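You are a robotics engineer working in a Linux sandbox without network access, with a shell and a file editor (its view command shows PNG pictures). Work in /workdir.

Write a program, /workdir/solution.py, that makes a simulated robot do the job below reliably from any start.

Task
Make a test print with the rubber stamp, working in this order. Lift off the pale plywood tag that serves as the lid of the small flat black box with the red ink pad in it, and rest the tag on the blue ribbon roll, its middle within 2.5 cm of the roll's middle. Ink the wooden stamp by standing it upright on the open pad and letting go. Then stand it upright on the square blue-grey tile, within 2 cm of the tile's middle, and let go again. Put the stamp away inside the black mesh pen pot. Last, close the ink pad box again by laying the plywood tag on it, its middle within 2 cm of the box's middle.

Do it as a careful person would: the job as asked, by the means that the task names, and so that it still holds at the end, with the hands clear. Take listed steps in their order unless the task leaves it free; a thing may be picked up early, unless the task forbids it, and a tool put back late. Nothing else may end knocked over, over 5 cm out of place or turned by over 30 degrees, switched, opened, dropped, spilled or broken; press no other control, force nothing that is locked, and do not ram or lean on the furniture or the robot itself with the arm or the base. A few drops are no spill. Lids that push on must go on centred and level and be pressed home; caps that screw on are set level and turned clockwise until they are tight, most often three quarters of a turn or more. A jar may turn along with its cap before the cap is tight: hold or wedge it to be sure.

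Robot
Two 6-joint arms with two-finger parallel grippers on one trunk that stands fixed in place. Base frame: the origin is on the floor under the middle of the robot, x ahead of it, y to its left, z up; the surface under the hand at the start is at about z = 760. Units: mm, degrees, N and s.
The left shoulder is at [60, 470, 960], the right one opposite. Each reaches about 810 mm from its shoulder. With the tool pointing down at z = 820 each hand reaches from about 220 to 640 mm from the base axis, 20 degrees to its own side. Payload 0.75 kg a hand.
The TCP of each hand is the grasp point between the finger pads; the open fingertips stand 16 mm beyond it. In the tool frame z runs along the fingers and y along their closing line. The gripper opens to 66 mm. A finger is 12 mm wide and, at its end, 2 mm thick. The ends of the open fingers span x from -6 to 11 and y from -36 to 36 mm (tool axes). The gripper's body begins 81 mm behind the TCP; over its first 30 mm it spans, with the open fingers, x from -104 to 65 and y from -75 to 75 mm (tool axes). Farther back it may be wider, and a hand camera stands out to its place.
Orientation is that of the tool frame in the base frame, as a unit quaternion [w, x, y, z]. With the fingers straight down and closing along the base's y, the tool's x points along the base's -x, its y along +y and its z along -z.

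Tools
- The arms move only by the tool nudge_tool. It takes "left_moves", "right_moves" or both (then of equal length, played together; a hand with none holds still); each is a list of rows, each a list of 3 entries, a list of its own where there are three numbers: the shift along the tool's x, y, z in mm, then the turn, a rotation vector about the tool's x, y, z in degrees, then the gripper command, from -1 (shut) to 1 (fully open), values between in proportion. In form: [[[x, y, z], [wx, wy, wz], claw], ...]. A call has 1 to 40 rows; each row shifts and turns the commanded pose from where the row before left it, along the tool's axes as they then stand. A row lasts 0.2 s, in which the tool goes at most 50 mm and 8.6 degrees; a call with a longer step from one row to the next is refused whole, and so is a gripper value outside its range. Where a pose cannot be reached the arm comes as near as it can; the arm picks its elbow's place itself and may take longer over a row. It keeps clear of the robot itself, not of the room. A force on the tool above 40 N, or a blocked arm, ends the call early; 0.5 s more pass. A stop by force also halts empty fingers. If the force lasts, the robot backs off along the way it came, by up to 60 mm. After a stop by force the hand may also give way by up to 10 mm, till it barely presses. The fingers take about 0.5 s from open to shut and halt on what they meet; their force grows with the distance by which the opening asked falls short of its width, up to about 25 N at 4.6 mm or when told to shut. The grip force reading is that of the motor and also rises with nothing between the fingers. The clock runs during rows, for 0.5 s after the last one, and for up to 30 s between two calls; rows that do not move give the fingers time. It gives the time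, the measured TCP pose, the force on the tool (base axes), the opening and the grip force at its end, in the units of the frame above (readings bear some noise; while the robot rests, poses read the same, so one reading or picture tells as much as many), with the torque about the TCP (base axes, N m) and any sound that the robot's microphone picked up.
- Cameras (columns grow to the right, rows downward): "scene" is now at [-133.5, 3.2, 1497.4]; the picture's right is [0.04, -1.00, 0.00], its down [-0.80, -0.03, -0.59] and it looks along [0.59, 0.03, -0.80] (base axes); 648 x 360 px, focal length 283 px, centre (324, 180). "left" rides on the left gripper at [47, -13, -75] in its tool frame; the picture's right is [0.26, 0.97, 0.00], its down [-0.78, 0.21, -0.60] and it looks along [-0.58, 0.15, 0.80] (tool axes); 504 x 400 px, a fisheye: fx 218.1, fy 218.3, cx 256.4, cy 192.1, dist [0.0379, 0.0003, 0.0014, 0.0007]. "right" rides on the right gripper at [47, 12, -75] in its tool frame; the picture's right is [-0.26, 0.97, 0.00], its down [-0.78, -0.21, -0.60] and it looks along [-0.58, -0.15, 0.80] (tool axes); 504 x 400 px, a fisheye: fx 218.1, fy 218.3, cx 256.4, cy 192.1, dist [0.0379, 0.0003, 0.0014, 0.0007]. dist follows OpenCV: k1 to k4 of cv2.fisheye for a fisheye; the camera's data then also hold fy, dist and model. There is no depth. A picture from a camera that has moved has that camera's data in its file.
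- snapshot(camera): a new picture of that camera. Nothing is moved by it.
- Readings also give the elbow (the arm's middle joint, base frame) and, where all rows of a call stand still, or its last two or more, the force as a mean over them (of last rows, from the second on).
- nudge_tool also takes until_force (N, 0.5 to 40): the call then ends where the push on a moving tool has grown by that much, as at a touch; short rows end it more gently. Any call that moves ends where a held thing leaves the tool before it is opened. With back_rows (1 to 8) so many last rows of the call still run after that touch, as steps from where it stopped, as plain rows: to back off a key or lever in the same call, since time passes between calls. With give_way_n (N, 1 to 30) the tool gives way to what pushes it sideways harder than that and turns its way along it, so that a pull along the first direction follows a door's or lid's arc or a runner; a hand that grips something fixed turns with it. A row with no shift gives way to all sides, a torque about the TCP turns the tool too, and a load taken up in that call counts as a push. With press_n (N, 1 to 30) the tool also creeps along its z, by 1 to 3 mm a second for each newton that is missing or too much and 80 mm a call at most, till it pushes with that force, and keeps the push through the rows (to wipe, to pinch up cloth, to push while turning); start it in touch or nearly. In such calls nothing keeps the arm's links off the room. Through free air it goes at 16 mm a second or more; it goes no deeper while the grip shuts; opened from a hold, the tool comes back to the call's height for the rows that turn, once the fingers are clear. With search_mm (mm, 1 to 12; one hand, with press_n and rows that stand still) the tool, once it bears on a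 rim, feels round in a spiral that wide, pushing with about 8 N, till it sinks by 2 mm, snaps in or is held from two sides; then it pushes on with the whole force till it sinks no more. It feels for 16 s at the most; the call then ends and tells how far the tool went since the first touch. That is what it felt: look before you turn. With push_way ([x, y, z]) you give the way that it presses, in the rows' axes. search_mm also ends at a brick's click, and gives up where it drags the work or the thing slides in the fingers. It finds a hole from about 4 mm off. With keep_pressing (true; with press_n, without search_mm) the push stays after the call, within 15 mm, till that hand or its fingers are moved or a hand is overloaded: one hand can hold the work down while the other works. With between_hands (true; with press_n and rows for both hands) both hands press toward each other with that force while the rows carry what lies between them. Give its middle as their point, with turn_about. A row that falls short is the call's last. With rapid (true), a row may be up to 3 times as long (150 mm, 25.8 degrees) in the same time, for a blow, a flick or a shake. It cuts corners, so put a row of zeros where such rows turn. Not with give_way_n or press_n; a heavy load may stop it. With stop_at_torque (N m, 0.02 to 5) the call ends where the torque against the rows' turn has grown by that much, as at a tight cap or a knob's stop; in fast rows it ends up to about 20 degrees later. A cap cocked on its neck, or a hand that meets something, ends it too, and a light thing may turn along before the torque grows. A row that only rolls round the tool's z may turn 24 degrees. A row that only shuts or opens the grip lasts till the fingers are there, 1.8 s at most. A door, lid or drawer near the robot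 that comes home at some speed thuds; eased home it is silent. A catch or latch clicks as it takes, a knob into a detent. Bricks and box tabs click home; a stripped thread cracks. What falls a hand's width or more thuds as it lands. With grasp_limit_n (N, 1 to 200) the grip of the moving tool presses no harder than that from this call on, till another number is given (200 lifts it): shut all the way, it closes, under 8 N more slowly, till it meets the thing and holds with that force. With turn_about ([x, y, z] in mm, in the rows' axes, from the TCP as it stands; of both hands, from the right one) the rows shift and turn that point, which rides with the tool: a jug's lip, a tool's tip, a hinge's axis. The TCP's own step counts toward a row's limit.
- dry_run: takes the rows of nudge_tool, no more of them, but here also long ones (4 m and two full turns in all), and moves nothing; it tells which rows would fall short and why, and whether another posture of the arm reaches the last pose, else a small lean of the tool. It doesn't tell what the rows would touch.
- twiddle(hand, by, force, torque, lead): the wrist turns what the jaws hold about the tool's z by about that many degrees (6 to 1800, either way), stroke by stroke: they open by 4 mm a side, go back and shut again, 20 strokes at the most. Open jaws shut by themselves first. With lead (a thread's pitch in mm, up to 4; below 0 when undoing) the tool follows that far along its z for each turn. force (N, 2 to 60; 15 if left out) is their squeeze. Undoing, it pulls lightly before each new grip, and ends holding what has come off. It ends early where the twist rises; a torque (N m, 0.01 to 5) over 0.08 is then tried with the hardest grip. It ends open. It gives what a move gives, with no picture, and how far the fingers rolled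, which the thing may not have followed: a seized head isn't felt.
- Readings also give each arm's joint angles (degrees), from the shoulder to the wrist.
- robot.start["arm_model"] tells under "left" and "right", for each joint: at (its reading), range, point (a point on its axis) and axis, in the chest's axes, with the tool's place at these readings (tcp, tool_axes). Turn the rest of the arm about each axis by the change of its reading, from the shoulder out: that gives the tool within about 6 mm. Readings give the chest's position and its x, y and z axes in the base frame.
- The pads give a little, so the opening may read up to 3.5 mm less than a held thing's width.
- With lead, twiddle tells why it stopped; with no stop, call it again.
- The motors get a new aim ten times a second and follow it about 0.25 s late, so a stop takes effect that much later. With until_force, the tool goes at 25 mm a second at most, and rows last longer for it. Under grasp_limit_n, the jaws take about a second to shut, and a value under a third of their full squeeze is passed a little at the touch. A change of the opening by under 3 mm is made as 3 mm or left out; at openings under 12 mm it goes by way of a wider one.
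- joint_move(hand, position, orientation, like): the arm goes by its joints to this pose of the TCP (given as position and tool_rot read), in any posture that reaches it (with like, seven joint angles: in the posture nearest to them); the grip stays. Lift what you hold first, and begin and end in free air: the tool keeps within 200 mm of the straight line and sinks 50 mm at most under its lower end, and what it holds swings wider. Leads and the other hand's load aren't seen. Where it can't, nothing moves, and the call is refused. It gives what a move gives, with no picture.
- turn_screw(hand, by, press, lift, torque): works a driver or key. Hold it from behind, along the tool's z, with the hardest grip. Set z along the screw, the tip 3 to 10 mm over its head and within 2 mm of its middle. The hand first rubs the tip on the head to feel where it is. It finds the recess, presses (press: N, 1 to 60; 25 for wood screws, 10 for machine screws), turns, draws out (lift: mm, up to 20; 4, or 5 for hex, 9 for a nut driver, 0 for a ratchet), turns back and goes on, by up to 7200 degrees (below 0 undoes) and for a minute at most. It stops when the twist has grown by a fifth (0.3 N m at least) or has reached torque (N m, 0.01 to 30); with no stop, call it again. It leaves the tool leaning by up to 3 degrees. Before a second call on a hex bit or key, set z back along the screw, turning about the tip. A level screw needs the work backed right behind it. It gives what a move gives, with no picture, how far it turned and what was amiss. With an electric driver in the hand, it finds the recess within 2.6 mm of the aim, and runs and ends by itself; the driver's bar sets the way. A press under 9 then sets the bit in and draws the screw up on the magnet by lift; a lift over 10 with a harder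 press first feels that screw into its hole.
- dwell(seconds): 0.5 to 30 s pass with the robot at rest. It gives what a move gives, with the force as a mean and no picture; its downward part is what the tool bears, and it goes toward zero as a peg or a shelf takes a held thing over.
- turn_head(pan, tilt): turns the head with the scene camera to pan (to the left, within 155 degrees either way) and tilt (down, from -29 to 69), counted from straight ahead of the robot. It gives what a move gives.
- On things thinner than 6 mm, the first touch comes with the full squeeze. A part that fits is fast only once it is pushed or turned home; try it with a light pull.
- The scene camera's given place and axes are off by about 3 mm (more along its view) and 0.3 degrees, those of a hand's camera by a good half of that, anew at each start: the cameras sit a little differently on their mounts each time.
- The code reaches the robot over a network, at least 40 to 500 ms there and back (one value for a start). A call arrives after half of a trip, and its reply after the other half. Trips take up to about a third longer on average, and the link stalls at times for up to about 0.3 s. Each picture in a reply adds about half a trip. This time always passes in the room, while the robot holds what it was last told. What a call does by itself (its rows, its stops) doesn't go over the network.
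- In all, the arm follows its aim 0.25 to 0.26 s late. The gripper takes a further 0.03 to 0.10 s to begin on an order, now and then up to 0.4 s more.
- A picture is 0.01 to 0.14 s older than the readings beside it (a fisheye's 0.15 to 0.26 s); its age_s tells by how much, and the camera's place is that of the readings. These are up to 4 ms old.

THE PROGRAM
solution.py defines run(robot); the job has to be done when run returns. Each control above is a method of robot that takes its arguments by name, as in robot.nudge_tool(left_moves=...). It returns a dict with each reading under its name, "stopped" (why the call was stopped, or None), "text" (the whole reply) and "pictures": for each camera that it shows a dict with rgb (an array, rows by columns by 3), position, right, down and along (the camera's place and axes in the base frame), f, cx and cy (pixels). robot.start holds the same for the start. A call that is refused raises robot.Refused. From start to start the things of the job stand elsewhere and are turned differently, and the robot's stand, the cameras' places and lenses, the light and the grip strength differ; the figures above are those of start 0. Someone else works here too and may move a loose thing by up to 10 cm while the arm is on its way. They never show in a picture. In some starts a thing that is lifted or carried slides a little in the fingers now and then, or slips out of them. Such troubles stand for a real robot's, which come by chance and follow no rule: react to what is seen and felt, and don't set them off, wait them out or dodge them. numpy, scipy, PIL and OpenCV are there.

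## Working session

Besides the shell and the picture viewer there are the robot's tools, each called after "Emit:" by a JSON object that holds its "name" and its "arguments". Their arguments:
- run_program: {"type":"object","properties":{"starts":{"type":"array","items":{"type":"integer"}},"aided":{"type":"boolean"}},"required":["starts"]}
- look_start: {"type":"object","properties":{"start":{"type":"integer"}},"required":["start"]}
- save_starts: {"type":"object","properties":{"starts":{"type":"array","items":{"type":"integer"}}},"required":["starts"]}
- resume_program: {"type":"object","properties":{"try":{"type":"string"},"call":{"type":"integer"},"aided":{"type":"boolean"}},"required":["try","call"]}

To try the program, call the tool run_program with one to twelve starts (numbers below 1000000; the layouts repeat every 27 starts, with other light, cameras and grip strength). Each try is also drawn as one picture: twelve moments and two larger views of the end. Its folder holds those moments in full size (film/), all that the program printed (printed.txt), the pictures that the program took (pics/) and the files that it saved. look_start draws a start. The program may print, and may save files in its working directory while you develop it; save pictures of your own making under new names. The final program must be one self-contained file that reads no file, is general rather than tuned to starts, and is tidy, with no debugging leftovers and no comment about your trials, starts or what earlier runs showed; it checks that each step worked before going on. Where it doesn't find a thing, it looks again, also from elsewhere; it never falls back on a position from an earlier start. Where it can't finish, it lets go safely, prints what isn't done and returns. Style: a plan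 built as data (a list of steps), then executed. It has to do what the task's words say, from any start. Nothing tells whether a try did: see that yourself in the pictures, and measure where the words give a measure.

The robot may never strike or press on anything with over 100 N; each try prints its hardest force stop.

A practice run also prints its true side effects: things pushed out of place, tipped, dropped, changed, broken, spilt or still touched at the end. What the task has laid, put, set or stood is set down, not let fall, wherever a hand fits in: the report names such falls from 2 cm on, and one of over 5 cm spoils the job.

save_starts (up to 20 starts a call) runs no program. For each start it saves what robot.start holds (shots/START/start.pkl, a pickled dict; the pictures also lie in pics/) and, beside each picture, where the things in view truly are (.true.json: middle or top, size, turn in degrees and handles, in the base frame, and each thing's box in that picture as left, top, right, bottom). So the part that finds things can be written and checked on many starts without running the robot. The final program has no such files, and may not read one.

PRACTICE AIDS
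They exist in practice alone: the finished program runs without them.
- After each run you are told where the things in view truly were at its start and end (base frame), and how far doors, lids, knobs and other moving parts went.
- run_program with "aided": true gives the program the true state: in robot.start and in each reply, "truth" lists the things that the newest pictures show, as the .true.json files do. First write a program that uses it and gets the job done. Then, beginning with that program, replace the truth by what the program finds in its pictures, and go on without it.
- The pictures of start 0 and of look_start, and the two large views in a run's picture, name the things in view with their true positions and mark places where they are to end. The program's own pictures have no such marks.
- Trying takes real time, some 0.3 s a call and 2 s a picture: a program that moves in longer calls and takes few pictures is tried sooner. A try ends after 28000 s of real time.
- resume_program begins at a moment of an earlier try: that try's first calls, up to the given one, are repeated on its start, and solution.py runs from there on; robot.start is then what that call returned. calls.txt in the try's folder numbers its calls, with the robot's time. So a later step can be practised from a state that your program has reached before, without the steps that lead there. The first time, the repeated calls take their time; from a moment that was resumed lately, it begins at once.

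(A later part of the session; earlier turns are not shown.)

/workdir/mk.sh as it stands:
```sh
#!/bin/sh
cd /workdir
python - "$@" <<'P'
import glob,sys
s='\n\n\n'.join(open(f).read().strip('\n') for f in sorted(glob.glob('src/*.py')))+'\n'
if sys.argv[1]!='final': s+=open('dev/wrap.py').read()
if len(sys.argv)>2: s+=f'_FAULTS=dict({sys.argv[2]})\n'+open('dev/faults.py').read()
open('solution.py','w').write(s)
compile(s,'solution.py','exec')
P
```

```bash
cd /workdir && cat src/g_moves.py; cat dev/wrap.py dev/faults.py
```

```text
# -------------------------------------------------------------- making a move

LOW_ROAD, HIGH_ROAD = 48, POT.height + 22    # over flat clutter, and over anything


def underside(arm, tool):
    """The height over the table of the lowest point of the hand or its load."""
    height = lowest(finger_solids(round(arm.gap)) + HOUSING, tool)
    return min(height, lowest(arm.load.solids, tool @ inverse(arm.grasp))) if arm.load else height


def is_roomy(bench, arm, tool, road=LOW_ROAD):
    load = arm.load and (arm.load, tool @ inverse(arm.grasp))
    return underside(arm, tool) > road and bench.clearance(bench.poses, tool, arm.gap, load) > 27


def travel(bench, arm, end):
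    """Go up as far as the way calls for, across, and down to the pose. Loads are kept low."""
    for other in bench.arms:
        if other is not arm and end is not arm.parking:
            park(bench, other)
    start = twisted(arm.aim, arm.error)
    road = np.clip(underside(arm, end) - 10, LOW_ROAD, HIGH_ROAD) if arm.load else HIGH_ROAD
    for height in np.arange(min(start[2, 3], end[2, 3]), 1080, 12):
        via = [raised(pose, max(height - pose[2, 3], 0)) for pose in (start, end)]
        if all(is_roomy(bench, arm, tool, road) for tool in [via[0], *arm.line(*via)]):
            break
    arm.follow([*via, end])


def is_parked(arm):
    return size((arm.pose - arm.parking)[:3, 3]) < 50


def park(bench, arm):
    if not is_parked(arm):
        travel(bench, arm, arm.parking)


def vantage(bench, arm, focus, hover):
    """A pose near the hovering one from which the load hides little of the focus."""
    def worth(offset):
        tool = shift(offset) @ hover
        marks = visible_marks(arm.view(tool), focus, bench.poses[focus],
                              screens_of(bench.poses, but=focus), margin=6)
        seen = sum(len(points) for _, points, _ in marks)
        return (min(seen, 100) - 0.25 * size(offset) - 3 * arm.strain(tool)
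                - 100 * (not is_roomy(bench, arm, raised(tool, 10))))

    return shift(max([np.zeros(3), *lathe((35, 0), (70, 0), sides=8)], key=worth)) @ hover


def pick(bench, move):
    """Close the fingers on the thing, steering by the hand camera, and lift it."""
    arm, thing, handling = move.arm, move.thing, HANDLING[move.thing]

    def target():
        return bench.poses[thing] @ move.grasp

    arm.opening = handling.opening
    travel(bench, arm, raised(target(), 30) @ shift(0, 0, -50))
    bench.look(arm, thing)
    if not fits(bench, thing, bench.poses[thing], move.grasp, room=0):
        raise Setback(f"the hand has no room at the {thing.name}")
    for _ in range(4):
        if arm.lower(raised(target(), 20), within=14) > -10:
            bench.look(arm, thing)
        grazes_table = lowest(finger_solids(handling.opening), target()) < 2
        blocked = arm.lower(target(), beyond=2.5 * grazes_table) > 1
        bench.look(arm, thing)
        aside = np.abs((inverse(target()) @ arm.pose)[:2, 3])
        height = (arm.pose - target())[2, 3]
        placed = (aside < handling.leeway[:2]).all() and height > -handling.leeway[2]
        if placed and height < 1.7:
            break
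        if blocked or not placed:
            arm.rise(55)
    else:
        raise Setback(f"the fingers don't get to the {thing.name}")
    arm.grip(0)
    if not -6 < arm.gap - handling.width < 0.8:
        raise Setback(f"the fingers missed the {thing.name}")
    arm.load, arm.grasp = thing, move.grasp
    bench.forget(thing)
    arm.rise(55)


def place(bench, move):
    """Set the held thing down, steering by the hand camera, and see where it has come to rest."""
    arm, thing, onto = move.arm, move.thing, move.onto

    def target():
        tool = (bench.poses[onto] if onto else np.eye(4)) @ move.berth @ arm.grasp
        if onto is POT:
            return shift(apply(bench.poses[POT], POT.height * Z) - apply(tool, THROAT)) @ tool
        return tool

    entry = POT.height - move.berth[2, 3] if onto is POT else 0
    hover = raised(target(), entry + 50)
    travel(bench, arm, vantage(bench, arm, onto, hover) if onto else hover)
    bench.look(arm, onto)
    if (not fits(bench, thing, target() @ inverse(arm.grasp), arm.grasp, onto, room=0)
            or (onto is POT and lean_of(arm.grasp) > POT_LEAN + 3)):
        raise Setback(f"there is no room to put the {thing.name} down as it is held")
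    arm.follow([raised(target(), entry + 50)])
    if thing is STAMP:
        arm.lower(raised(target(), entry + 15), within=14)
        bench.look(arm, onto)
    if onto is POT:
        arm.lower(raised(target(), 20), within=14)
        bench.look(arm, onto)
        if arm.lower(target()) > 12:
            raise Setback("the stamp doesn't go down into the pot")
    elif not -7 < arm.lower(target(), beyond=8 if thing is TAG else 2.5) < 9:
        raise Setback(f"the {thing.name} doesn't come to bear where it should")
    release(bench, arm, onto)
    bench.look(arm, thing)


def release(bench, arm, onto):
    """Open the fingers, no wider than there is room for, and draw them up."""
    thing, arm.load = arm.load, None
    level = POT_FLOOR if onto is POT else onto.height if onto else 0
    bench.poses[thing] = thing.settled(arm.pose @ inverse(arm.grasp), level)
    bench.fallen.discard(thing)
    arm.grip(HANDLING[thing].width + (4 if onto is POT else 7 if thing is TAG else 14))
    if onto is POT and arm.gap < arm.opening - 1.5:    # wedged, the fingers would lift the pot
        arm.grip(arm.gap - 3)
    arm.rise(75)


def withdraw(bench):
    """Set down whatever is still held, and take both hands away."""
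    for arm in bench.arms:
        with contextlib.suppress(Setback):
            if arm.load:
                for move in itertools.islice(table_moves(bench, arm.load), 1):
                    place(bench, move)
        with contextlib.suppress(Setback):
            if arm.load:
                arm.lower(raised(arm.pose, -underside(arm, arm.pose)), beyond=2.5)
                release(bench, arm, None)
        with contextlib.suppress(Setback):
            park(bench, arm)


# ------------------------------------------------------------- looking around

HEAD_POSES = [(0, 52), (0, 62), (-25, 54), (25, 54)]    # pan, tilt
LOOKOUTS = [(350, -250), (550, -250), (550, -20), (350, 0), (550, 200), (350, 250)]


def peer(bench, spot):
    """A picture of a spot on the table, taken by the nearer hand."""
    spot = np.r_[spot, TABLE_Z]
    arm = min(bench.arms, key=lambda arm: size(spot - arm.shoulder))
    bearing = np.degrees(np.arctan2(*(spot - arm.shoulder)[1::-1]))
    travel(bench, arm, shift(spot) @ turn(Z, bearing) @ shift(-120, 0, 190) @ DOWN)
    return arm.snap()


def outlooks(bench):
    """Pictures of the table: the usual one first, then from elsewhere."""
    for arm in bench.arms:
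        if bench.fallen - bench.seen and not is_parked(arm):
            yield arm.snap()
        park(bench, arm)
    for head in HEAD_POSES:
        yield bench.snap(head)
    for spot in LOOKOUTS:
        yield peer(bench, spot)


def survey(bench, step):
    """Look at the table till what the step needs is found."""
    views = outlooks(bench)
    while step.missing(bench):
        view = next(views, None)
        if view is None:
            names = " and the ".join(thing.name for thing in step.missing(bench))
            raise Setback(f"can't find the {names}")
        bench.note(view, [thing for thing in THINGS
                          if thing not in bench.seen and not bench.holder(thing)
                          and (thing in step.missing(bench) or not view.close)])


# -------------------------------------------------------------------- the job

@dataclass
class Step:
    text: str
    thing: Thing
    onto: Thing
    within: float            # how far from the middle of its support the thing may be seen
    lasting: bool = False    # whether it still has to hold at the end

    def holds(self, bench):
        if self.thing not in bench.seen or self.onto not in bench.poses:
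            return False
        pose = inverse(bench.poses[self.onto]) @ bench.poses[self.thing]
        stands = lean_of(pose) < 10 and self.thing not in bench.fallen
        return size(pose[:2, 3]) < self.within and (stands or self.onto is POT)

    def missing(self, bench):
        """The things that have to be found before anything can be done about this step."""
        return [] if self.holds(bench) else [thing for thing in (self.thing, self.onto)
                                             if thing not in bench.seen and not bench.holder(thing)]


PLAN = [
    Step("lift the tag off the box and rest it on the ribbon roll", TAG, ROLL, 17),
    Step("ink the stamp by standing it on the pad", STAMP, BOX, 14),
    Step("stand the stamp on the tile", STAMP, TILE, 14),
    Step("put the stamp into the pen pot", STAMP, POT, 30, lasting=True),
    Step("close the box with the tag", TAG, BOX, 13, lasting=True),
]
ROUNDS = 10    # moves and setbacks allowed for one step


def advance(bench, step):
    """Make one move toward the step's end."""
    bench.seen.clear()
    move = plan_move(bench, step.thing, step.onto)
    if move is None:
        for thing in (step.thing, step.onto):
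            if thing in bench.poses:
                bench.note(peer(bench, bench.poses[thing][:2, 3]), [thing])
        raise Setback(f"no hand can take the {step.thing.name} to the {step.onto.name}")
    if not move.arm.load:
        pick(bench, move)
    place(bench, move)


def carry_out(bench, step):
    """Work on the step till it is seen to hold. Tells whether it does."""
    for rounds_left in range(ROUNDS, -1, -1):
        try:
            for arm in bench.arms:
                if not arm.load and arm.opening < KNOB_WIDTH:    # after a miss or a slip
                    arm.grip(np.clip(arm.gap + 8, KNOB_WIDTH, FULL_GAP))
            survey(bench, step)
            if step.holds(bench):
                return True
            if rounds_left:
                advance(bench, step)
        except Setback as setback:
            print(f"Setback: {setback}")
            if isinstance(setback, Slip):
                bench.fallen.add(setback.thing)
    return False


def run(robot):
    bench, undone = Bench(robot), list(PLAN)
    try:
        for arm in bench.arms:
            with contextlib.suppress(Setback):
                arm.follow([arm.parking])
            arm.calibrate()
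        while undone and carry_out(bench, undone[0]):
            print("Done:", undone.pop(0).text)
        if not undone:
            bench.seen.clear()
            undone = [step for step in PLAN if step.lasting and not carry_out(bench, step)]
    finally:
        withdraw(bench)
        for step in undone:
            print("Not done:", step.text)


# ---- development only
import pickle, traceback, zlib
np.set_printoptions(suppress=True, precision=1, linewidth=200)
_LOG=[];_OUT=[]
def _p(*a): _OUT.append(f'[{len(_LOG)}] '+' '.join(str(x) for x in a))
class _Rec:
    def __init__(s,r): s._r=r;s.start=r.start;s.Refused=r.Refused
    def __getattr__(s,n):
        def f(**k):
            rep=getattr(s._r,n)(**k);c=dict(rep)
            c['pictures']={a:{**b,'rgb':cv2.imencode('.png',np.asarray(b['rgb'],np.uint8))[1]} for a,b in (rep.get('pictures') or {}).items()}
            _LOG.append((n,k,c))
            if rep.get('stopped'): _p('STOPPED',rep['stopped'])
            return rep
        return f
_T=[];_fit=fit
def fit(view,bodies,*a,**k): _fit(view,bodies,*a,**k);_T.append(bodies)
def _wrap(cls,name,after):
    f=getattr(cls,name)
    def g(self,*a,**k):
        try: r=f(self,*a,**k)
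        except Setback as e: after(self,None,*a,**k);raise
        after(self,r,*a,**k);return r
    setattr(cls,name,g)
def _ms(B): return ' '.join(f'{b.thing.name[:4]}:{b.matched}/{b.visible}' for b in B if b.visible)
def _ps(P): return f'{P[:3,3]} y{np.degrees(np.arctan2(P[1,0],P[0,0])):.0f} l{lean_of(P):.0f}'
_R=[];_ST=[]
_wrap(Bench,'register',lambda s,r,*a,**k:_R.append(r))
def _look(s,r,arm,focus,*a,**k):
    if _R: _p(' look',arm.name,focus and focus.name,_ms(max(_R,key=lambda x:x[0])[2].values()),f'x{len(_R)} err',arm.error,_ps(s.poses[focus]) if focus in s.poses else '')
    _R.clear();_T.clear()
    _ST.append((len(_LOG),arm.name,arm.pose,arm.mount,arm.gap,arm.load and arm.load.name,arm.grasp,{t.name:P for t,P in s.poses.items()},focus and focus.name))
_wrap(Bench,'look',_look)
def _load(s,r):
    B=[b[0] for b in _T if b[0].thing is s.load and len(b)==1][-9:];_T.clear()
    _p(' load',_ms([max(B,key=lambda b:b.match)]),'gap',s.gap,'grasp',s.grasp[:3,3],'z',s.grasp[:3,2]*57.3)
_wrap(Arm,'check_load',_load)
_wrap(Arm,'calibrate',lambda s,r:_p('calib',_ms(_T[-1]),s.mount[:3,3]))
def _note(s,r,v,things):
    _T.clear()
    if things: _p('survey' if not v.close else 'handnote',' | '.join(f'{t.name[:4]}{"" if t in s.seen else "?"} {_ps(s.poses[t]) if t in s.poses else ""}' for t in things))
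_wrap(Bench,'note',_note)
_wrap(Arm,'lower',lambda s,r,t,**k:_p('  lower',twist_between(t,s.pose),'lead',(s.read-s.aim)[:3,3]))
_wrap(Arm,'grip',lambda s,r,o:_p('  grip',o,s.gap,s.pose[:3,3]))
_plan=plan_move
def plan_move(b,t,o):
    m=_plan(b,t,o)
    _p('PLAN',*((m.arm.name,t.name,'->',m.onto and m.onto.name,f'cost {m.cost:.1f} grasp',m.grasp[:3,3],f'lean {lean_of(m.grasp):.0f}',_ps(m.berth)) if m else ('none',t.name)));return m
_print=print
def print(*a): _p(*a);_print(*a)
_run=run;_RNG=[None]
def run(robot):
    _RNG[0]=np.random.default_rng(zlib.crc32(np.asarray(robot.start['pictures']['scene']['rgb']).tobytes()))
    try: _run(_Rec(robot))
    except Exception: _p(traceback.format_exc());_print(traceback.format_exc()[-600:])
    finally:
        pickle.dump((dict(robot.start),_LOG),open('log.pkl','wb'));pickle.dump(_ST,open('st.pkl','wb'));open('dbg.txt','w').write('\n'.join(_OUT)+'\n')

# practice faults: drops, wrong beliefs
_play=Arm.play;_left={}
def _draw(kind,p):
    if _left.setdefault(kind,_FAULTS.get('most',2))>0 and _RNG[0].random()<p:
        _left[kind]-=1;return True
def _fplay(s,poses,leads=0.0,openings=None):
    R=_RNG[0]
    if s.load and not openings and len(poses)>=8 and _draw('slip'+s.load.name,_FAULTS.get(s.load.name,0)):
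        k=int(R.integers(3,len(poses)-2));P=list(poses[:k]);L=list(np.broadcast_to(leads,len(poses))[:k])
        if s.load is STAMP and R.random()<_FAULTS.get('topple',0):
            S=P[-1]@inverse(s.grasp);ax=S[:3,0] if R.random()<.7 else S[:3,1];opts=[raised(twisted(P[-1],np.r_[0,0,0,ax*a]),15) for a in (60,-60)]
            P+=s.line(P[-1],max(opts,key=lambda Q:underside(s,Q)));L+=[0]*(len(P)-len(L))
            P+=P[-1:]*3;L+=[0]*3
        O=[0]*(len(P)-2)+[min(s.gap+12,66)]*4+[0]*5
        print(f'(practice: dropping the {s.load.name} from {underside(s,P[-1]):.0f} mm at {P[-1][:2,3].round()})')
        _play(s,P[:-2],L[:-2]);return _play(s,P[-2:]+P[-1:]*7,L[-2:]+L[-1:]*7,O[-9:])
    return _play(s,poses,leads,openings)
Arm.play=_fplay
_advance=advance
def advance(b,step):
    R=_RNG[0]
    for t in (step.thing,step.onto):
        if t in b.poses and _draw('move',_FAULTS.get('move',0)):
            a=R.random()*6.283;d=R.uniform(15,100)*np.array([np.cos(a),np.sin(a),0])
            b.poses[t]=twisted(b.poses[t],np.r_[d,0,0,R.uniform(-25,25)]);print(f'(practice: belief of {t.name} shifted by {d.round()})')
    return _advance(b,step)
_pick=pick
def pick(b,m):
    _pick(b,m);R=_RNG[0]
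    if _draw('slide',_FAULTS.get('slide',0)):
        v=R.uniform(-1,1,3)*(7,5*(m.thing is STAMP),20);m.arm.grasp=m.arm.grasp@shift(FINGERTIPS+(v[0],0,v[1]))@turn(Y,v[2])@shift(-FINGERTIPS);print(f'(practice: belief of grasp shifted by {v.round()})')
```

```bash
cd /workdir && cat runs/012_start0/printed.txt; python dev/rows.py 012_start4 6 8 | head -60; cat dev/rows.py; cat dev/moves.py
```

```text
(practice: dropping the tag from 87 mm at [366. -47.])
Setback: the tag slipped out of the fingers
Setback: no hand can take the tag to the ribbon roll
(practice: belief of grasp shifted by [-4. -0.  1.])
Done: lift the tag off the box and rest it on the ribbon roll
(practice: belief of ink pad box shifted by [ -4. -38.   0.])
Setback: the ink pad box is not where it was
Done: ink the stamp by standing it on the pad
(practice: belief of stamp shifted by [-36.  14.   0.])
Setback: the stamp is not where it was
(practice: belief of grasp shifted by [ -5.   0. -14.])
(practice: dropping the stamp from 60 mm at [ 444. -133.])
Setback: the stamp slipped out of the fingers
Done: stand the stamp on the tile
Done: put the stamp into the pen pot
Done: close the box with the tag
6 snapshot {'camera': 'scene'}
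7 l 25 daim [ 107.1 -398.2 -134.6] dread [ 109.5  400.3 -124.8] lead [ 2.4 -1.4  7.2 -0.7 -0.   0.3] z 878.2 gap 58.1 F [2.8, -3.2, 5.9] 
8 snapshot {'camera': 'left'}
import sys
exec(open('dev/lib.py').read())
d=glob.glob('runs/'+sys.argv[1]+'*')[0]
st,L=pickle.load(open(d+'/log.pkl','rb'));a,b=int(sys.argv[2]),int(sys.argv[3])
aim={h:read_pose(st,h) for h in ('left','right')};prev=None
for i,(n,k,r) in enumerate(L,1):
    if n!='nudge_tool':
        if a<=i<=b: print(i,n,k)
        continue
    for h in aim:
        if h+'_moves' in k:
            old=aim[h]
            for t,w,c in k[h+'_moves']: aim[h]=aim[h]@shift(t)@turn(w)
            R=read_pose(r,h)
            if a<=i<=b: print(i,h[0],len(k[h+'_moves']),'daim',(aim[h]-old)[:3,3].round(1),'dread',(R-prev)[:3,3].round(1),'lead',twist_between(aim[h],R).round(1),'z',R[2,3],'gap',r[h+'_finger_gap'],'F',r[h+'_contact_force'],r['stopped'] or '')
            prev=R
            if r['stopped']: aim[h]=R
import sys
exec(open('dev/lib.py').read())
for run in sys.argv[1:]:
    st,L=load(run);last={th:t for th,t in truth_of(st).items()};lk={th:0 for th in last};print(run)
    d=sorted(glob.glob('runs/'+run+'*'))[0];dbg=[l for l in open(d+'/dbg.txt') if ' grip ' in l or 'FAIL' in l or 'STOP' in l]
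    ev=[(int(l[1:l.index(']')]),l.strip()[:110]) for l in dbg]
    for k,(n,kw,r) in enumerate(L,1):
        if n!='snapshot': continue
        for th,t in truth_of(r).items():
            if th in last and th not in(STAMP,TAG):
                dd=np.array(t['centre'])-last[th]['centre']
                if size(dd)>1.9: ev.append((k+.5,f'      {th.name} moved {dd} between {lk[th]} and {k}'))
            last[th]=t;lk[th]=k
    for e in sorted(ev): print('  ',e[1])
```

```bash
cd /workdir && sed -n 1,200p runs/012_start0/dbg.txt | cut -c1-220 | grep -v "lower\|look" 
```

```text
[2] calib fing:96/148 [ 46.3 -13.2 -74.5]
[4] calib fing:100/148 [ 46.7  13.5 -76.6]
[6] survey ribb [292.1  50.7 760. ] y-2 l0 | tile [ 497.2 -238.3  760. ] y89 l0 | pen  [304.9 157.5 760. ] y-1 l0 | tag [432.9 -91.9 775. ] y-1 l0 | ink  [431.9 -91.8 760. ] y-0 l0 | stam [ 404.  -244.5  760. ] y103 l0
[6] PLAN right tag -> ribbon roll cost 0.0 grasp [-19.5   0.   15.5] lean 0 [ 0.  0. 25.] y30 l0
[17]   grip 0 49.0 [412.6 -93.4 789.9]
[18] (practice: dropping the tag from 87 mm at [366. -47.])
[20] Setback: the tag slipped out of the fingers
[21]   grip 25.0 25.0 [374.9 -38.4 865.4]
[22] handnote ribb [286.1  48.2 760. ] y-2 l0 | tag [421.2 -75.1 760. ] y6 l0
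[22] PLAN none tag
[24] handnote tag [415.8 -73.8 775. ] y6 l0
[27] handnote ribb [276.1  30.1 760. ] y-18 l0
[27] Setback: no hand can take the tag to the ribbon roll
[27] PLAN right tag -> ribbon roll cost 0.0 grasp [-19.5   0.   15.5] lean 0 [ 0.  0. 25.] y45 l0
[42]   grip 0 49.1 [400.4 -76.3 792.4]
[43] (practice: belief of grasp shifted by [-4. -0.  1.])
[45]  load tag:133/161 gap 49.1 grasp [-20.9  -0.3  17.1] z [ -0.8   0.8 -57.3]
[53]   grip 57.0 57.1 [265.4  34.1 798.7]
[55] Done: lift the tag off the box and rest it on the ribbon roll
[57] survey tile [ 498.8 -239.2  760. ] y92 l0 | pen  [295.4 150.9 760. ] y-2 l0 | ink  [432.6 -94.3 760.1] y2 l0 | stam [ 400.9 -245.2  760. ] y91 l0
[57] (practice: belief of ink pad box shifted by [ -4. -38.   0.])
[57] PLAN right stamp -> ink pad box cost 0.4 grasp [ 3.4 -0.9 57. ] lean 0 [ 0.  0. 15.] y0 l0
[69]   grip 0 23.4 [ 399.5 -238.3  814.8]
[72]  load stam:95/108 gap 23.4 grasp [ 3.7 -1.  54.5] z [  0.8  -0.8 -57.3]
[72] handnote ink  [428.  -86.8 760. ] y2 l0
[72] Setback: the ink pad box is not where it was
[72] PLAN right stamp -> ink pad box cost 0.1 grasp [ 3.7 -1.  54.5] lean 1 [ 0.  0. 15.] y0 l0
[74]  load stam:100/107 gap 23.4 grasp [ 3.9 -1.  54.2] z [  0.1  -1.3 -57.3]
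[78]  load stam:100/107 gap 23.4 grasp [ 4.1 -1.2 54. ] z [  0.1  -1.2 -57.3]
[83]   grip 39.0 39.4 [433.8 -88.4 826.8]
[85] Done: ink the stamp by standing it on the pad
[87] survey ribb? [285.2  43.5 760. ] y-20 l0 | tile [ 494.3 -236.3  760. ] y93 l0 | pen  [295.4 150.9 760. ] y-2 l0 | tag [284.3  42.7 785. ] y28 l0
[87] (practice: belief of stamp shifted by [-36.  14.   0.])
[87] PLAN right stamp -> tile cost 0.0 grasp [ 0.   3.5 57. ] lean 0 [0. 0. 6.] y-120 l0
[89] handnote stam [432.1 -88.3 775. ] y1 l0
[89] Setback: the stamp is not where it was
[91] survey ribb? [285.2  43.5 760. ] y-20 l0 | tile [ 494.3 -236.3  760. ] y93 l0 | pen  [295.4 150.9 760. ] y-2 l0 | tag [284.3  42.7 785. ] y28 l0 | ink  [428.4 -87.  760. ] y1 l0
[91] PLAN right stamp -> tile cost 0.0 grasp [ 0.   3.5 57. ] lean 0 [0. 0. 6.] y-105 l0
[104]   grip 0 24.2 [431.6 -84.7 831.8]
[105] (practice: belief of grasp shifted by [ -5.   0. -14.])
[105] (practice: dropping the stamp from 60 mm at [ 444. -133.])
[107] Setback: the stamp slipped out of the fingers
[108]   grip 25.0 25.1 [ 444.6 -120.3  876.9]
[109] handnote tile [ 494.9 -235.8  760. ] y92 l0 | stam? 
[111] survey ribb? [285.2  43.5 760. ] y-20 l0 | pen  [295.4 150.9 760. ] y-2 l0 | tag [284.3  42.7 785. ] y28 l0 | ink  [430.1 -87.2 760. ] y0 l0 | stam [ 390.6 -204.8  773. ] y-43 l90
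[111] PLAN right stamp -> None cost 42.0 grasp [ 0.   7.  48.2] lean 80 [430.   0. 773.] y-73 l90
[123]   grip 0 23.9 [ 353.9 -236.   778.6]
[126]  load stam:69/95 gap 23.9 grasp [-0.   6.7 50.4] z [  0.5 -54.  -19.1]
[130]  load stam:75/97 gap 23.9 grasp [-0.1  6.6 50.5] z [  0.8 -53.9 -19.3]
[135]   grip 39.0 38.9 [381.4 -13.2 781.4]
[139] survey ribb? [285.2  43.5 760. ] y-20 l0 | tile [ 496.1 -241.3  760. ] y91 l0 | pen  [295.4 150.9 760. ] y-2 l0 | tag [282.9  47.8 785. ] y28 l0 | ink  [430.8 -90.  759.9] y1 l0
[139] PLAN right stamp -> tile cost 4.9 grasp [ 0.   7.2 52. ] lean 50 [0. 0. 6.] y105 l0
[150]   grip 0 23.7 [380.3 -16.9 780.5]
[153]  load stam:61/61 gap 23.7 grasp [-0.3  6.6 51.2] z [  1.2 -44.4 -36.2]
[157]  load stam:53/62 gap 23.7 grasp [-0.2  6.5 51. ] z [  1.1 -44.3 -36.3]
[164]   grip 39.0 38.6 [ 500.9 -240.1  814.6]
[166] Done: stand the stamp on the tile
[168] survey ribb? [285.2  43.5 760. ] y-20 l0 | pen  [295.3 152.8 760. ] y-3 l0 | tag [286.3  47.5 785. ] y27 l0 | ink  [432.7 -85.2 759.9] y0 l0
[168] PLAN right stamp -> None cost 0.1 grasp [-3.5  0.  57. ] lean 0 [330. -25. 760.] y-120 l0
[179]   grip 0 23.3 [ 500.5 -229.3  821.8]
[182]  load stam:85/110 gap 23.4 grasp [-3.5  0.4 54.1] z [ -1.2  -2.7 -57.2]
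[186]  load stam:86/109 gap 23.4 grasp [-3.8  0.5 53.7] z [ -0.7  -3.1 -57.2]
[192]   grip 39.0 39.4 [332.9 -22.2 813.4]
[196] survey ribb? [285.5  48.8 760. ] y-19 l0 | tile [ 495.8 -236.8  760. ] y92 l0 | pen  [295.3 152.8 760. ] y-3 l0 | tag [284.3  46.8 785. ] y28 l0 | ink  [431.1 -87.6 760. ] y1 l0
[196] PLAN left stamp -> pen pot cost 0.5 grasp [-1.7  3.  60. ] lean 0 [ 0.  0. 19.] y-120 l0
[207]   grip 0 24.3 [333.2 -26.8 819. ]
[210]  load stam:101/115 gap 24.3 grasp [-1.6  3.3 58.5] z [ -0.6   0.7 -57.3]
[214]  load stam:97/114 gap 24.3 grasp [-1.8  3.4 58.2] z [ -0.5   0.6 -57.3]
[218]  load stam:107/115 gap 24.3 grasp [-2.   3.6 57.8] z [ -0.3   0.6 -57.3]
[223]   grip 29.0 29.2 [296.4 155.  838.6]
[225] Done: put the stamp into the pen pot
[227] survey ribb? [285.5  49.1 760. ] y-17 l0 | tile [ 495.8 -236.8  760. ] y92 l0 | tag [283.6  47.6 785. ] y28 l0 | ink  [434.2 -89.4 760. ] y1 l0
[227] PLAN right tag -> ink pad box cost 0.0 grasp [-19.5   0.   15.5] lean 0 [ 0.  0. 15.] y0 l0
[238]   grip 0 49.0 [266.2  38.6 800.7]
[241]  load tag:159/162 gap 49.0 grasp [-19.8  -0.   15.7] z [ -0.4   0.  -57.3]
[249]   grip 57.0 56.9 [411.2 -88.2 788.4]
[251] Done: close the box with the tag
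[253] survey ribb [286.3  49.3 760. ] y-19 l0 | tile [ 496.9 -238.   760. ] y92 l0 | pen  [294.6 156.6 760. ] y-8 l0 | tag [430.9 -88.5 775. ] y3 l0 | ink  [431.7 -88.  760. ] y1 l0 | stam [293.5 153.5 764. ] y-123 l0
```

```bash
cd /workdir && ./mk.sh dev "tag=0.15,stamp=0.2,topple=1.0,move=0.1,slide=0.2,most=1"
```

```text
(no output)
```

Emit:
{"name": "run_program", "arguments": {"starts": [41,42,43,44,45,46,47,48], "aided": true}}

```text
start 41: the program ran to its end; ended at 404 s after 215 calls; force stops 0; side effects: none; picture: runs/013_start41/film.png
truly, at the start (base frame, mm): plywood gift tag middle [430.0, -50.0, 776.0], turned 0.0 degrees; ribbon roll middle [269.0, 87.0, 772.0], turned 150.0 degrees; rubber stamp middle [267.0, -93.0, 792.0], turned -90.0 degrees; ink pad middle [430.0, -50.0, 767.0], turned 0.0 degrees; drip tile middle [485.0, -227.0, 763.0], turned 154.0 degrees; pen pot middle [379.0, 76.0, 809.0], turned -48.0 degrees; ribbon end middle [241.0, 83.0, 773.0], its own corners [[244.0, 102.0, 760.0], [244.0, 65.0, 760.0], [245.0, 65.0, 785.0], [244.0, 102.0, 785.0]], 18% lying open; flower heart middle [526.0, 379.0, 766.0], turned -7.0 degrees; flower heart middle [566.0, 348.0, 766.0], turned 0.0 degrees; ribbon flower middle [618.0, 144.0, 775.0], turned -90.0 degrees
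truly, at the end (base frame, mm): plywood gift tag middle [431.0, -54.0, 776.0], turned 2.0 degrees; ribbon roll middle [270.0, 86.0, 772.0], turned 151.0 degrees; rubber stamp middle [374.0, 73.0, 796.0], turned 145.0 degrees; ink pad middle [431.0, -54.0, 767.0], turned 2.0 degrees; drip tile middle [485.0, -227.0, 763.0], turned 154.0 degrees; pen pot middle [377.0, 76.0, 809.0], turned -49.0 degrees; flower heart middle [526.0, 379.0, 766.0], turned -7.0 degrees; sponge middle [545.0, -380.0, 776.0]; flower heart middle [566.0, 348.0, 766.0], turned 0.0 degrees; glued petal middle [636.0, 535.0, 967.0], its own corners [[633.0, 527.0, 959.0], [639.0, 527.0, 979.0], [638.0, 543.0, 979.0], [633.0, 543.0, 959.0]], 38% lying open; ribbon offcut middle [576.0, -298.0, 761.0], its own corners [[560.0, -288.0, 762.0], [566.0, -308.0, 762.0], [590.0, -303.0, 761.0], [588.0, -295.0, 761.0]], 100% lying open; ribbon end middle [242.0, 82.0, 773.0], its own corners [[244.0, 100.0, 760.0], [246.0, 63.0, 760.0], [246.0, 63.0, 785.0], [244.0, 100.0, 785.0]], 16% lying open; hot glue stick middle [658.0, -395.0, 767.0], turned 0.0 degrees; hot glue stick middle [672.0, -395.0, 767.0], turned 0.0 degrees; glue gun plug middle [570.0, -700.0, 803.0], turned -90.0 degrees; glue stick tray middle [680.0, -395.0, 768.0], turned -90.0 degrees
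Done: lift the tag off the box and rest it on the ribbon roll
Done: ink the stamp by standing it on the pad
(practice: belief of tile shifted by [-30.  20.   0.])
Done: stand the stamp on the tile
(practice: dropping the stamp from 174 mm at [385. -26.])
Setback: the stamp slipped out of the fingers
Setback: the stamp slipped out of the fingers
(practice: belief of grasp shifted by [-1.  3. 19.])
Done: put the stamp into the pen pot
Done: close the box with the tag

start 42: the program ran to its end; ended at 259 s after 176 calls; force stops 0; side effects: none; picture: runs/013_start42/film.png
truly, at the start (base frame, mm): plywood gift tag middle [430.0, 50.0, 776.0], turned 0.0 degrees; ribbon roll middle [309.0, 88.0, 772.0], turned 63.0 degrees; rubber stamp middle [362.0, -133.0, 792.0], turned -90.0 degrees; ink pad middle [430.0, 50.0, 767.0], turned 0.0 degrees; drip tile middle [533.0, 4.0, 763.0], turned -86.0 degrees; pen pot middle [432.0, 315.0, 809.0], turned -56.0 degrees; ribbon end middle [303.0, 115.0, 773.0], its own corners [[322.0, 114.0, 760.0], [285.0, 111.0, 760.0], [285.0, 111.0, 785.0], [322.0, 114.0, 785.0]], 16% lying open; ribbon offcut middle [576.0, -198.0, 761.0], its own corners [[560.0, -188.0, 762.0], [566.0, -208.0, 762.0], [590.0, -203.0, 761.0], [588.0, -195.0, 761.0]], 100% lying open; sponge middle [545.0, -280.0, 776.0]; flower heart middle [526.0, 479.0, 766.0], turned -7.0 degrees; flower heart middle [566.0, 448.0, 766.0], turned 0.0 degrees; lamp head middle [762.0, 337.0, 1133.0], turned to 0.0 degrees (shut 0.0, open 55.0); ribbon flower middle [618.0, 244.0, 775.0], turned -90.0 degrees
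truly, at the end (base frame, mm): plywood gift tag middle [430.0, 54.0, 776.0], turned -1.0 degrees; ribbon roll middle [308.0, 90.0, 772.0], turned 64.0 degrees; rubber stamp middle [431.0, 317.0, 796.0], turned -2.0 degrees; ink pad middle [430.0, 53.0, 767.0], turned -1.0 degrees; drip tile middle [533.0, 4.0, 763.0], turned -86.0 degrees; pen pot middle [431.0, 315.0, 809.0], turned -56.0 degrees; flower heart middle [526.0, 479.0, 766.0], turned -7.0 degrees; ribbon end middle [303.0, 118.0, 773.0], its own corners [[321.0, 116.0, 760.0], [285.0, 113.0, 760.0], [285.0, 113.0, 785.0], [321.0, 116.0, 785.0]], 16% lying open; sponge middle [545.0, -280.0, 776.0]; flower heart middle [566.0, 448.0, 766.0], turned 0.0 degrees; finished flower middle [621.0, 635.0, 868.0], turned -90.0 degrees
truly, parts that move: lamp head turns from 0 (shut) to 55 (open) degrees: 0 at the start, 0 to 0 on the way, 0 at the end
(practice: belief of grasp shifted by [ -4.  -0. -16.])
Done: lift the tag off the box and rest it on the ribbon roll
Done: ink the stamp by standing it on the pad
Done: stand the stamp on the tile
(practice: belief of pen pot shifted by [32. 30.  0.])
Done: put the stamp into the pen pot
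Done: close the box with the tag

start 43: the program ran to its end; ended at 308 s after 176 calls; force stops 0; side effects: none; picture: runs/013_start43/film.png
truly, at the start (base frame, mm): plywood gift tag middle [430.0, -50.0, 776.0], turned 0.0 degrees; ribbon roll middle [329.0, 55.0, 772.0], turned -51.0 degrees; rubber stamp middle [322.0, -202.0, 792.0], turned -90.0 degrees; ink pad middle [430.0, -50.0, 767.0], turned 0.0 degrees; drip tile middle [423.0, -227.0, 763.0], turned -77.0 degrees; pen pot middle [451.0, 182.0, 809.0], turned -143.0 degrees; ribbon end middle [356.0, 49.0, 773.0], its own corners [[347.0, 32.0, 760.0], [360.0, 67.0, 760.0], [360.0, 67.0, 785.0], [347.0, 32.0, 785.0]], 16% lying open; ribbon flower middle [618.0, 144.0, 775.0], turned -90.0 degrees; flower heart middle [526.0, 379.0, 766.0], turned -7.0 degrees; flower heart middle [566.0, 348.0, 766.0], turned 0.0 degrees; ribbon petal middle [675.0, 61.0, 762.0], its own corners [[674.0, 73.0, 761.0], [667.0, 55.0, 762.0], [679.0, 53.0, 761.0], [684.0, 66.0, 761.0]], 100% lying open; sponge middle [545.0, -380.0, 776.0]
truly, at the end (base frame, mm): plywood gift tag middle [430.0, -53.0, 776.0], turned 1.0 degrees; ribbon roll middle [329.0, 54.0, 772.0], turned -51.0 degrees; rubber stamp middle [449.0, 185.0, 796.0], turned 55.0 degrees; ink pad middle [430.0, -55.0, 767.0], turned 1.0 degrees; drip tile middle [423.0, -227.0, 763.0], turned -77.0 degrees; pen pot middle [448.0, 183.0, 809.0], turned -143.0 degrees; flower heart middle [526.0, 379.0, 766.0], turned -7.0 degrees; sponge middle [545.0, -380.0, 776.0]; glued petal middle [615.0, 516.0, 966.0], its own corners [[607.0, 519.0, 958.0], [606.0, 513.0, 978.0], [623.0, 512.0, 979.0], [624.0, 518.0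, 959.0]], 40% lying open; flower heart middle [566.0, 348.0, 766.0], turned 0.0 degrees; finished flower middle [621.0, 535.0, 868.0], turned -90.0 degrees; glued petal middle [636.0, 535.0, 967.0], its own corners [[633.0, 527.0, 959.0], [639.0, 527.0, 979.0], [638.0, 543.0, 979.0], [633.0, 543.0, 959.0]], 38% lying open; ribbon offcut middle [576.0, -299.0, 761.0], its own corners [[560.0, -289.0, 762.0], [565.0, -308.0, 762.0], [590.0, -303.0, 761.0], [588.0, -295.0, 761.0]], 100% lying open; ribbon end middle [357.0, 48.0, 773.0], its own corners [[348.0, 32.0, 760.0], [360.0, 66.0, 760.0], [360.0, 66.0, 785.0], [348.0, 32.0, 785.0]], 17% lying open; hot glue stick middle [658.0, -395.0, 767.0], turned 0.0 degrees; hot glue stick middle [672.0, -395.0, 767.0], turned 0.0 degrees
truly, parts that move: lamp head turns from 0 (shut) to 55 (open) degrees: 0 at the start, 0 to 0 on the way, 0 at the end
Done: lift the tag off the box and rest it on the ribbon roll
Done: ink the stamp by standing it on the pad
Done: stand the stamp on the tile
Done: put the stamp into the pen pot
Done: close the box with the tag

start 44: the program ran to its end; ended at 279 s after 174 calls; force stops 0; side effects: none; picture: runs/013_start44/film.png
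truly, at the start (base frame, mm): plywood gift tag middle [430.0, -50.0, 776.0], turned 0.0 degrees; ribbon roll middle [300.0, -49.0, 772.0], turned 170.0 degrees; rubber stamp middle [333.0, -207.0, 792.0], turned -90.0 degrees; ink pad middle [430.0, -50.0, 767.0], turned 0.0 degrees; drip tile middle [585.0, -229.0, 763.0], turned 36.0 degrees; pen pot middle [374.0, 156.0, 809.0], turned -166.0 degrees; ribbon end middle [275.0, -62.0, 773.0], its own corners [[271.0, -44.0, 760.0], [284.0, -78.0, 760.0], [285.0, -78.0, 785.0], [271.0, -44.0, 785.0]], 16% lying open; sponge middle [545.0, -380.0, 776.0]; ribbon offcut middle [576.0, -298.0, 761.0], its own corners [[560.0, -288.0, 762.0], [566.0, -308.0, 762.0], [590.0, -303.0, 761.0], [588.0, -295.0, 761.0]], 100% lying open; hot glue stick middle [658.0, -395.0, 767.0], turned 0.0 degrees
truly, at the end (base frame, mm): plywood gift tag middle [427.0, -56.0, 776.0], turned 1.0 degrees; ribbon roll middle [302.0, -52.0, 772.0], turned 171.0 degrees; rubber stamp middle [372.0, 156.0, 796.0], turned 51.0 degrees; ink pad middle [427.0, -55.0, 767.0], turned 1.0 degrees; drip tile middle [585.0, -229.0, 763.0], turned 36.0 degrees; pen pot middle [372.0, 156.0, 809.0], turned -167.0 degrees; sponge middle [545.0, -380.0, 776.0]; flower heart middle [526.0, 379.0, 766.0], turned -7.0 degrees; finished flower middle [621.0, 535.0, 868.0], turned -90.0 degrees; glued petal middle [636.0, 535.0, 967.0], its own corners [[633.0, 527.0, 959.0], [639.0, 527.0, 979.0], [638.0, 543.0, 979.0], [633.0, 543.0, 959.0]], 38% lying open; flower heart middle [566.0, 348.0, 766.0], turned 0.0 degrees; ribbon offcut middle [576.0, -298.0, 761.0], its own corners [[560.0, -288.0, 762.0], [566.0, -308.0, 762.0], [590.0, -303.0,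 761.0], [588.0, -295.0, 761.0]], 100% lying open; ribbon end middle [278.0, -66.0, 773.0], its own corners [[273.0, -47.0, 760.0], [287.0, -82.0, 760.0], [287.0, -81.0, 785.0], [273.0, -47.0, 785.0]], 17% lying open; hot glue stick middle [658.0, -395.0, 767.0], turned 0.0 degrees; hot glue stick middle [672.0, -395.0, 767.0], turned 0.0 degrees; glue gun plug middle [570.0, -700.0, 803.0], turned -90.0 degrees
(practice: belief of grasp shifted by [7. 0. 0.])
Done: lift the tag off the box and rest it on the ribbon roll
Done: ink the stamp by standing it on the pad
Done: stand the stamp on the tile
(practice: belief of pen pot shifted by [  9. -13.   0.])
Done: put the stamp into the pen pot
Done: close the box with the tag

start 45: the program ran to its end; ended at 268 s after 181 calls; force stops 0; side effects: none; picture: runs/013_start45/film.png
truly, at the start (base frame, mm): plywood gift tag middle [430.0, 0.0, 776.0], turned 0.0 degrees; ribbon roll middle [301.0, 67.0, 772.0], turned -12.0 degrees; rubber stamp middle [363.0, -166.0, 792.0], turned -90.0 degrees; ink pad middle [430.0, 0.0, 767.0], turned 0.0 degrees; drip tile middle [461.0, -168.0, 763.0], turned 38.0 degrees; pen pot middle [377.0, 277.0, 809.0], turned -172.0 degrees; ribbon flower middle [618.0, 194.0, 775.0], turned -90.0 degrees; flower heart middle [526.0, 429.0, 766.0], turned -7.0 degrees; flower heart middle [566.0, 398.0, 766.0], turned 0.0 degrees; ribbon petal middle [675.0, 111.0, 762.0], its own corners [[674.0, 123.0, 761.0], [667.0, 105.0, 762.0], [679.0, 103.0, 761.0], [684.0, 116.0, 761.0]], 100% lying open
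truly, at the end (base frame, mm): plywood gift tag middle [426.0, 5.0, 776.0], turned -2.0 degrees; ribbon roll middle [300.0, 70.0, 772.0], turned -12.0 degrees; rubber stamp middle [375.0, 277.0, 796.0], turned 26.0 degrees; ink pad middle [426.0, 7.0, 767.0], turned -1.0 degrees; drip tile middle [461.0, -168.0, 763.0], turned 38.0 degrees; pen pot middle [373.0, 279.0, 809.0], turned -173.0 degrees; flower heart middle [526.0, 429.0, 766.0], turned -7.0 degrees; sponge middle [545.0, -330.0, 776.0]; flower heart middle [566.0, 398.0, 766.0], turned 0.0 degrees; ribbon end middle [325.0, 83.0, 773.0], its own corners [[328.0, 64.0, 760.0], [317.0, 99.0, 760.0], [316.0, 99.0, 785.0], [328.0, 64.0, 785.0]], 15% lying open; glue gun plug middle [570.0, -650.0, 803.0], turned -90.0 degrees; hot glue stick middle [658.0, -345.0, 767.0], turned 0.0 degrees; hot glue stick middle [672.0, -345.0, 767.0], turned 0.0 degrees; glue stick tray middle [680.0, -345.0, 768.0], turned -90.0 degrees
(practice: belief of tag shifted by [-91. -30.   0.])
Setback: the tag is not where it was
(practice: belief of grasp shifted by [ 6.  0. 12.])
Done: lift the tag off the box and rest it on the ribbon roll
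Done: ink the stamp by standing it on the pad
Done: stand the stamp on the tile
Done: put the stamp into the pen pot
Done: close the box with the tag

start 46: the program ran to its end; ended at 293 s after 183 calls; force stops 0; side effects: none; picture: runs/013_start46/film.png
truly, at the start (base frame, mm): plywood gift tag middle [430.0, 0.0, 776.0], turned 0.0 degrees; ribbon roll middle [322.0, 58.0, 772.0], turned -73.0 degrees; rubber stamp middle [338.0, -57.0, 792.0], turned -90.0 degrees; ink pad middle [430.0, 0.0, 767.0], turned 0.0 degrees; drip tile middle [391.0, -260.0, 763.0], turned 53.0 degrees; pen pot middle [441.0, 184.0, 809.0], turned 47.0 degrees; ribbon end middle [345.0, 42.0, 773.0], its own corners [[331.0, 30.0, 760.0], [355.0, 57.0, 760.0], [355.0, 58.0, 785.0], [331.0, 30.0, 785.0]], 17% lying open; sponge middle [545.0, -330.0, 776.0]; ribbon offcut middle [576.0, -249.0, 761.0], its own corners [[560.0, -239.0, 762.0], [565.0, -258.0, 762.0], [590.0, -253.0, 761.0], [588.0, -245.0, 761.0]], 100% lying open; ribbon flower middle [618.0, 194.0, 775.0], turned -90.0 degrees; ribbon petal middle [675.0, 111.0, 762.0], its own corners [[674.0, 123.0, 761.0], [667.0, 105.0, 762.0], [679.0, 103.0, 761.0], [684.0, 116.0, 761.0]], 100% lying open
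truly, at the end (base frame, mm): plywood gift tag middle [422.0, 2.0, 776.0], turned -3.0 degrees; ribbon roll middle [322.0, 54.0, 772.0], turned -73.0 degrees; rubber stamp middle [439.0, 179.0, 796.0], turned 32.0 degrees; ink pad middle [425.0, 6.0, 767.0], turned -3.0 degrees; drip tile middle [392.0, -260.0, 763.0], turned 54.0 degrees; pen pot middle [438.0, 184.0, 809.0], turned 45.0 degrees; flower heart middle [526.0, 429.0, 766.0], turned -7.0 degrees; sponge middle [545.0, -330.0, 776.0]; flower heart middle [566.0, 398.0, 766.0], turned 0.0 degrees; finished flower middle [621.0, 585.0, 868.0], turned -90.0 degrees; ribbon end middle [344.0, 38.0, 773.0], its own corners [[330.0, 26.0, 760.0], [355.0, 53.0, 760.0], [354.0, 54.0, 785.0], [330.0, 26.0, 785.0]], 18% lying open; hot glue stick middle [658.0, -345.0, 767.0], turned 0.0 degrees; hot glue stick middle [672.0, -345.0, 767.0], turned 0.0 degrees
Done: lift the tag off the box and rest it on the ribbon roll
Done: ink the stamp by standing it on the pad
Done: stand the stamp on the tile
(practice: dropping the stamp from 166 mm at [428. 165.])
Setback: the stamp slipped out of the fingers
Done: put the stamp into the pen pot
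(practice: dropping the tag from 62 mm at [381.  29.])
Setback: the tag slipped out of the fingers
(practice: belief of grasp shifted by [ 3.  0. 15.])
Done: close the box with the tag

start 47: the program ran to its end; ended at 521 s after 263 calls; force stops 1, the hardest at 40 N; side effects: pen pot was pushed out of place; picture: runs/013_start47/film.png
truly, at the start (base frame, mm): plywood gift tag middle [430.0, 0.0, 776.0], turned 0.0 degrees; ribbon roll middle [273.0, 117.0, 772.0], turned 146.0 degrees; rubber stamp middle [331.0, -84.0, 792.0], turned -90.0 degrees; ink pad middle [430.0, 0.0, 767.0], turned 0.0 degrees; drip tile middle [360.0, -177.0, 763.0], turned 179.0 degrees; pen pot middle [378.0, 203.0, 809.0], turned -169.0 degrees; ribbon end middle [245.0, 115.0, 773.0], its own corners [[249.0, 133.0, 760.0], [247.0, 96.0, 760.0], [248.0, 96.0, 785.0], [249.0, 133.0, 785.0]], 15% lying open; ribbon flower middle [618.0, 194.0, 775.0], turned -90.0 degrees; flower heart middle [526.0, 429.0, 766.0], turned -7.0 degrees; flower heart middle [566.0, 398.0, 766.0], turned 0.0 degrees
truly, at the end (base frame, mm): plywood gift tag middle [431.0, -3.0, 776.0], turned -4.0 degrees; ribbon roll middle [274.0, 120.0, 772.0], turned 144.0 degrees; rubber stamp middle [395.0, 409.0, 796.0], turned 168.0 degrees; ink pad middle [429.0, -4.0, 767.0], turned -1.0 degrees; drip tile middle [360.0, -177.0, 763.0], turned 179.0 degrees; pen pot middle [391.0, 412.0, 809.0], turned -27.0 degrees; flower heart middle [526.0, 429.0, 766.0], turned -7.0 degrees; sponge middle [545.0, -330.0, 776.0]; glued petal middle [601.0, 561.0, 954.0], its own corners [[598.0, 571.0, 948.0], [589.0, 559.0, 963.0], [603.0, 549.0, 963.0], [612.0, 562.0,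 950.0]], 84% lying open; glued petal middle [589.0, 588.0, 954.0], its own corners [[596.0, 596.0, 949.0], [581.0, 597.0, 963.0], [579.0, 581.0, 962.0], [595.0, 579.0, 949.0]], 82% lying open; flower heart middle [566.0, 398.0, 766.0], turned 0.0 degrees; ribbon end middle [246.0, 119.0, 773.0], its own corners [[251.0, 137.0, 760.0], [247.0, 100.0, 760.0], [248.0, 100.0, 785.0], [251.0, 137.0, 785.0]], 15% lying open; glued petal middle [626.0, 559.0, 955.0], its own corners [[616.0, 562.0, 950.0], [621.0, 547.0, 964.0], [637.0, 553.0, 965.0], [632.0, 568.0, 951.0]], 81% lying open; glued petal middle [605.0, 611.0, 954.0], its own corners [[615.0, 608.0, 949.0], [608.0, 623.0, 962.0], [593.0, 616.0, 962.0], [600.0, 601.0, 949.0]], 83% lying open; finished flower middle [621.0, 585.0, 868.0], turned -90.0 degrees; glued petal middle [636.0, 585.0, 967.0], its own corners [[633.0, 577.0, 959.0], [639.0, 577.0, 979.0], [638.0, 593.0, 979.0], [633.0, 593.0, 959.0]], 38% lying open
Done: lift the tag off the box and rest it on the ribbon roll
(practice: dropping the stamp from 72 mm at [279.  66.])
Setback: the stamp slipped out of the fingers
(practice: belief of grasp shifted by [ 4. -1.  7.])
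Done: ink the stamp by standing it on the pad
Done: stand the stamp on the tile
Setback: the stamp is not where it was
Setback: can't find the stamp
Setback: can't find the stamp
Setback: can't find the stamp
Setback: the left arm was stopped: stopped in row 15 (left hand): the force on the tool passed its limit at 40 N (the readings are from after the stop); the commanded pose is now the measured one
Done: put the stamp into the pen pot
(practice: belief of tag shifted by [ 24. -16.   0.])
Done: close the box with the tag

start 48: the program ran to its end; ended at 584 s after 300 calls; force stops 0; side effects: none; picture: runs/013_start48/film.png
truly, at the start (base frame, mm): plywood gift tag middle [430.0, 50.0, 776.0], turned 0.0 degrees; ribbon roll middle [279.0, 50.0, 772.0], turned -20.0 degrees; rubber stamp middle [364.0, -124.0, 792.0], turned -90.0 degrees; ink pad middle [430.0, 50.0, 767.0], turned 0.0 degrees; drip tile middle [558.0, 0.0, 763.0], turned -101.0 degrees; pen pot middle [359.0, 270.0, 809.0], turned 145.0 degrees; ribbon end middle [306.0, 58.0, 773.0], its own corners [[306.0, 40.0, 760.0], [300.0, 76.0, 760.0], [299.0, 76.0, 785.0], [306.0, 40.0, 785.0]], 16% lying open; ribbon offcut middle [576.0, -198.0, 761.0], its own corners [[560.0, -188.0, 762.0], [566.0, -208.0, 762.0], [590.0, -203.0, 761.0], [588.0, -195.0, 761.0]], 100% lying open; sponge middle [545.0, -280.0, 776.0]; flower heart middle [526.0, 479.0, 766.0], turned -7.0 degrees; ribbon flower middle [618.0, 244.0, 775.0], turned -90.0 degrees; flower heart middle [566.0, 448.0, 766.0], turned 0.0 degrees; lamp head middle [762.0, 337.0, 1133.0], turned to 0.0 degrees (shut 0.0, open 55.0); ribbon petal middle [675.0, 161.0, 762.0], its own corners [[674.0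, 173.0, 761.0], [667.0, 156.0, 762.0], [678.0, 153.0, 761.0], [684.0, 166.0, 761.0]], 100% lying open
truly, at the end (base frame, mm): plywood gift tag middle [280.0, 51.0, 787.0], turned -15.0 degrees; ribbon roll middle [279.0, 50.0, 772.0], turned -20.0 degrees; rubber stamp middle [263.0, -80.0, 779.0], turned -20.0 degrees; ink pad middle [430.0, 51.0, 767.0], turned -1.0 degrees; drip tile middle [558.0, 0.0, 763.0], turned -101.0 degrees; pen pot middle [359.0, 270.0, 809.0], turned 145.0 degrees
truly, parts that move: lamp head turns from 0 (shut) to 55 (open) degrees: 0 at the start, 0 to 0 on the way, 0 at the end
Done: lift the tag off the box and rest it on the ribbon roll
(practice: dropping the stamp from 82 mm at [ 365. -123.])
Setback: the stamp slipped out of the fingers
Setback: the fingers don't get to the stamp
Setback: the stamp is not where it was
Setback: the stamp is not where it was
Setback: the stamp is not where it was
Setback: the fingers don't get to the stamp
Setback: the fingers don't get to the stamp
Setback: the fingers don't get to the stamp
Setback: the fingers don't get to the stamp
Not done: ink the stamp by standing it on the pad
Not done: stand the stamp on the tile
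Not done: put the stamp into the pen pot
Not done: close the box with the tag
```

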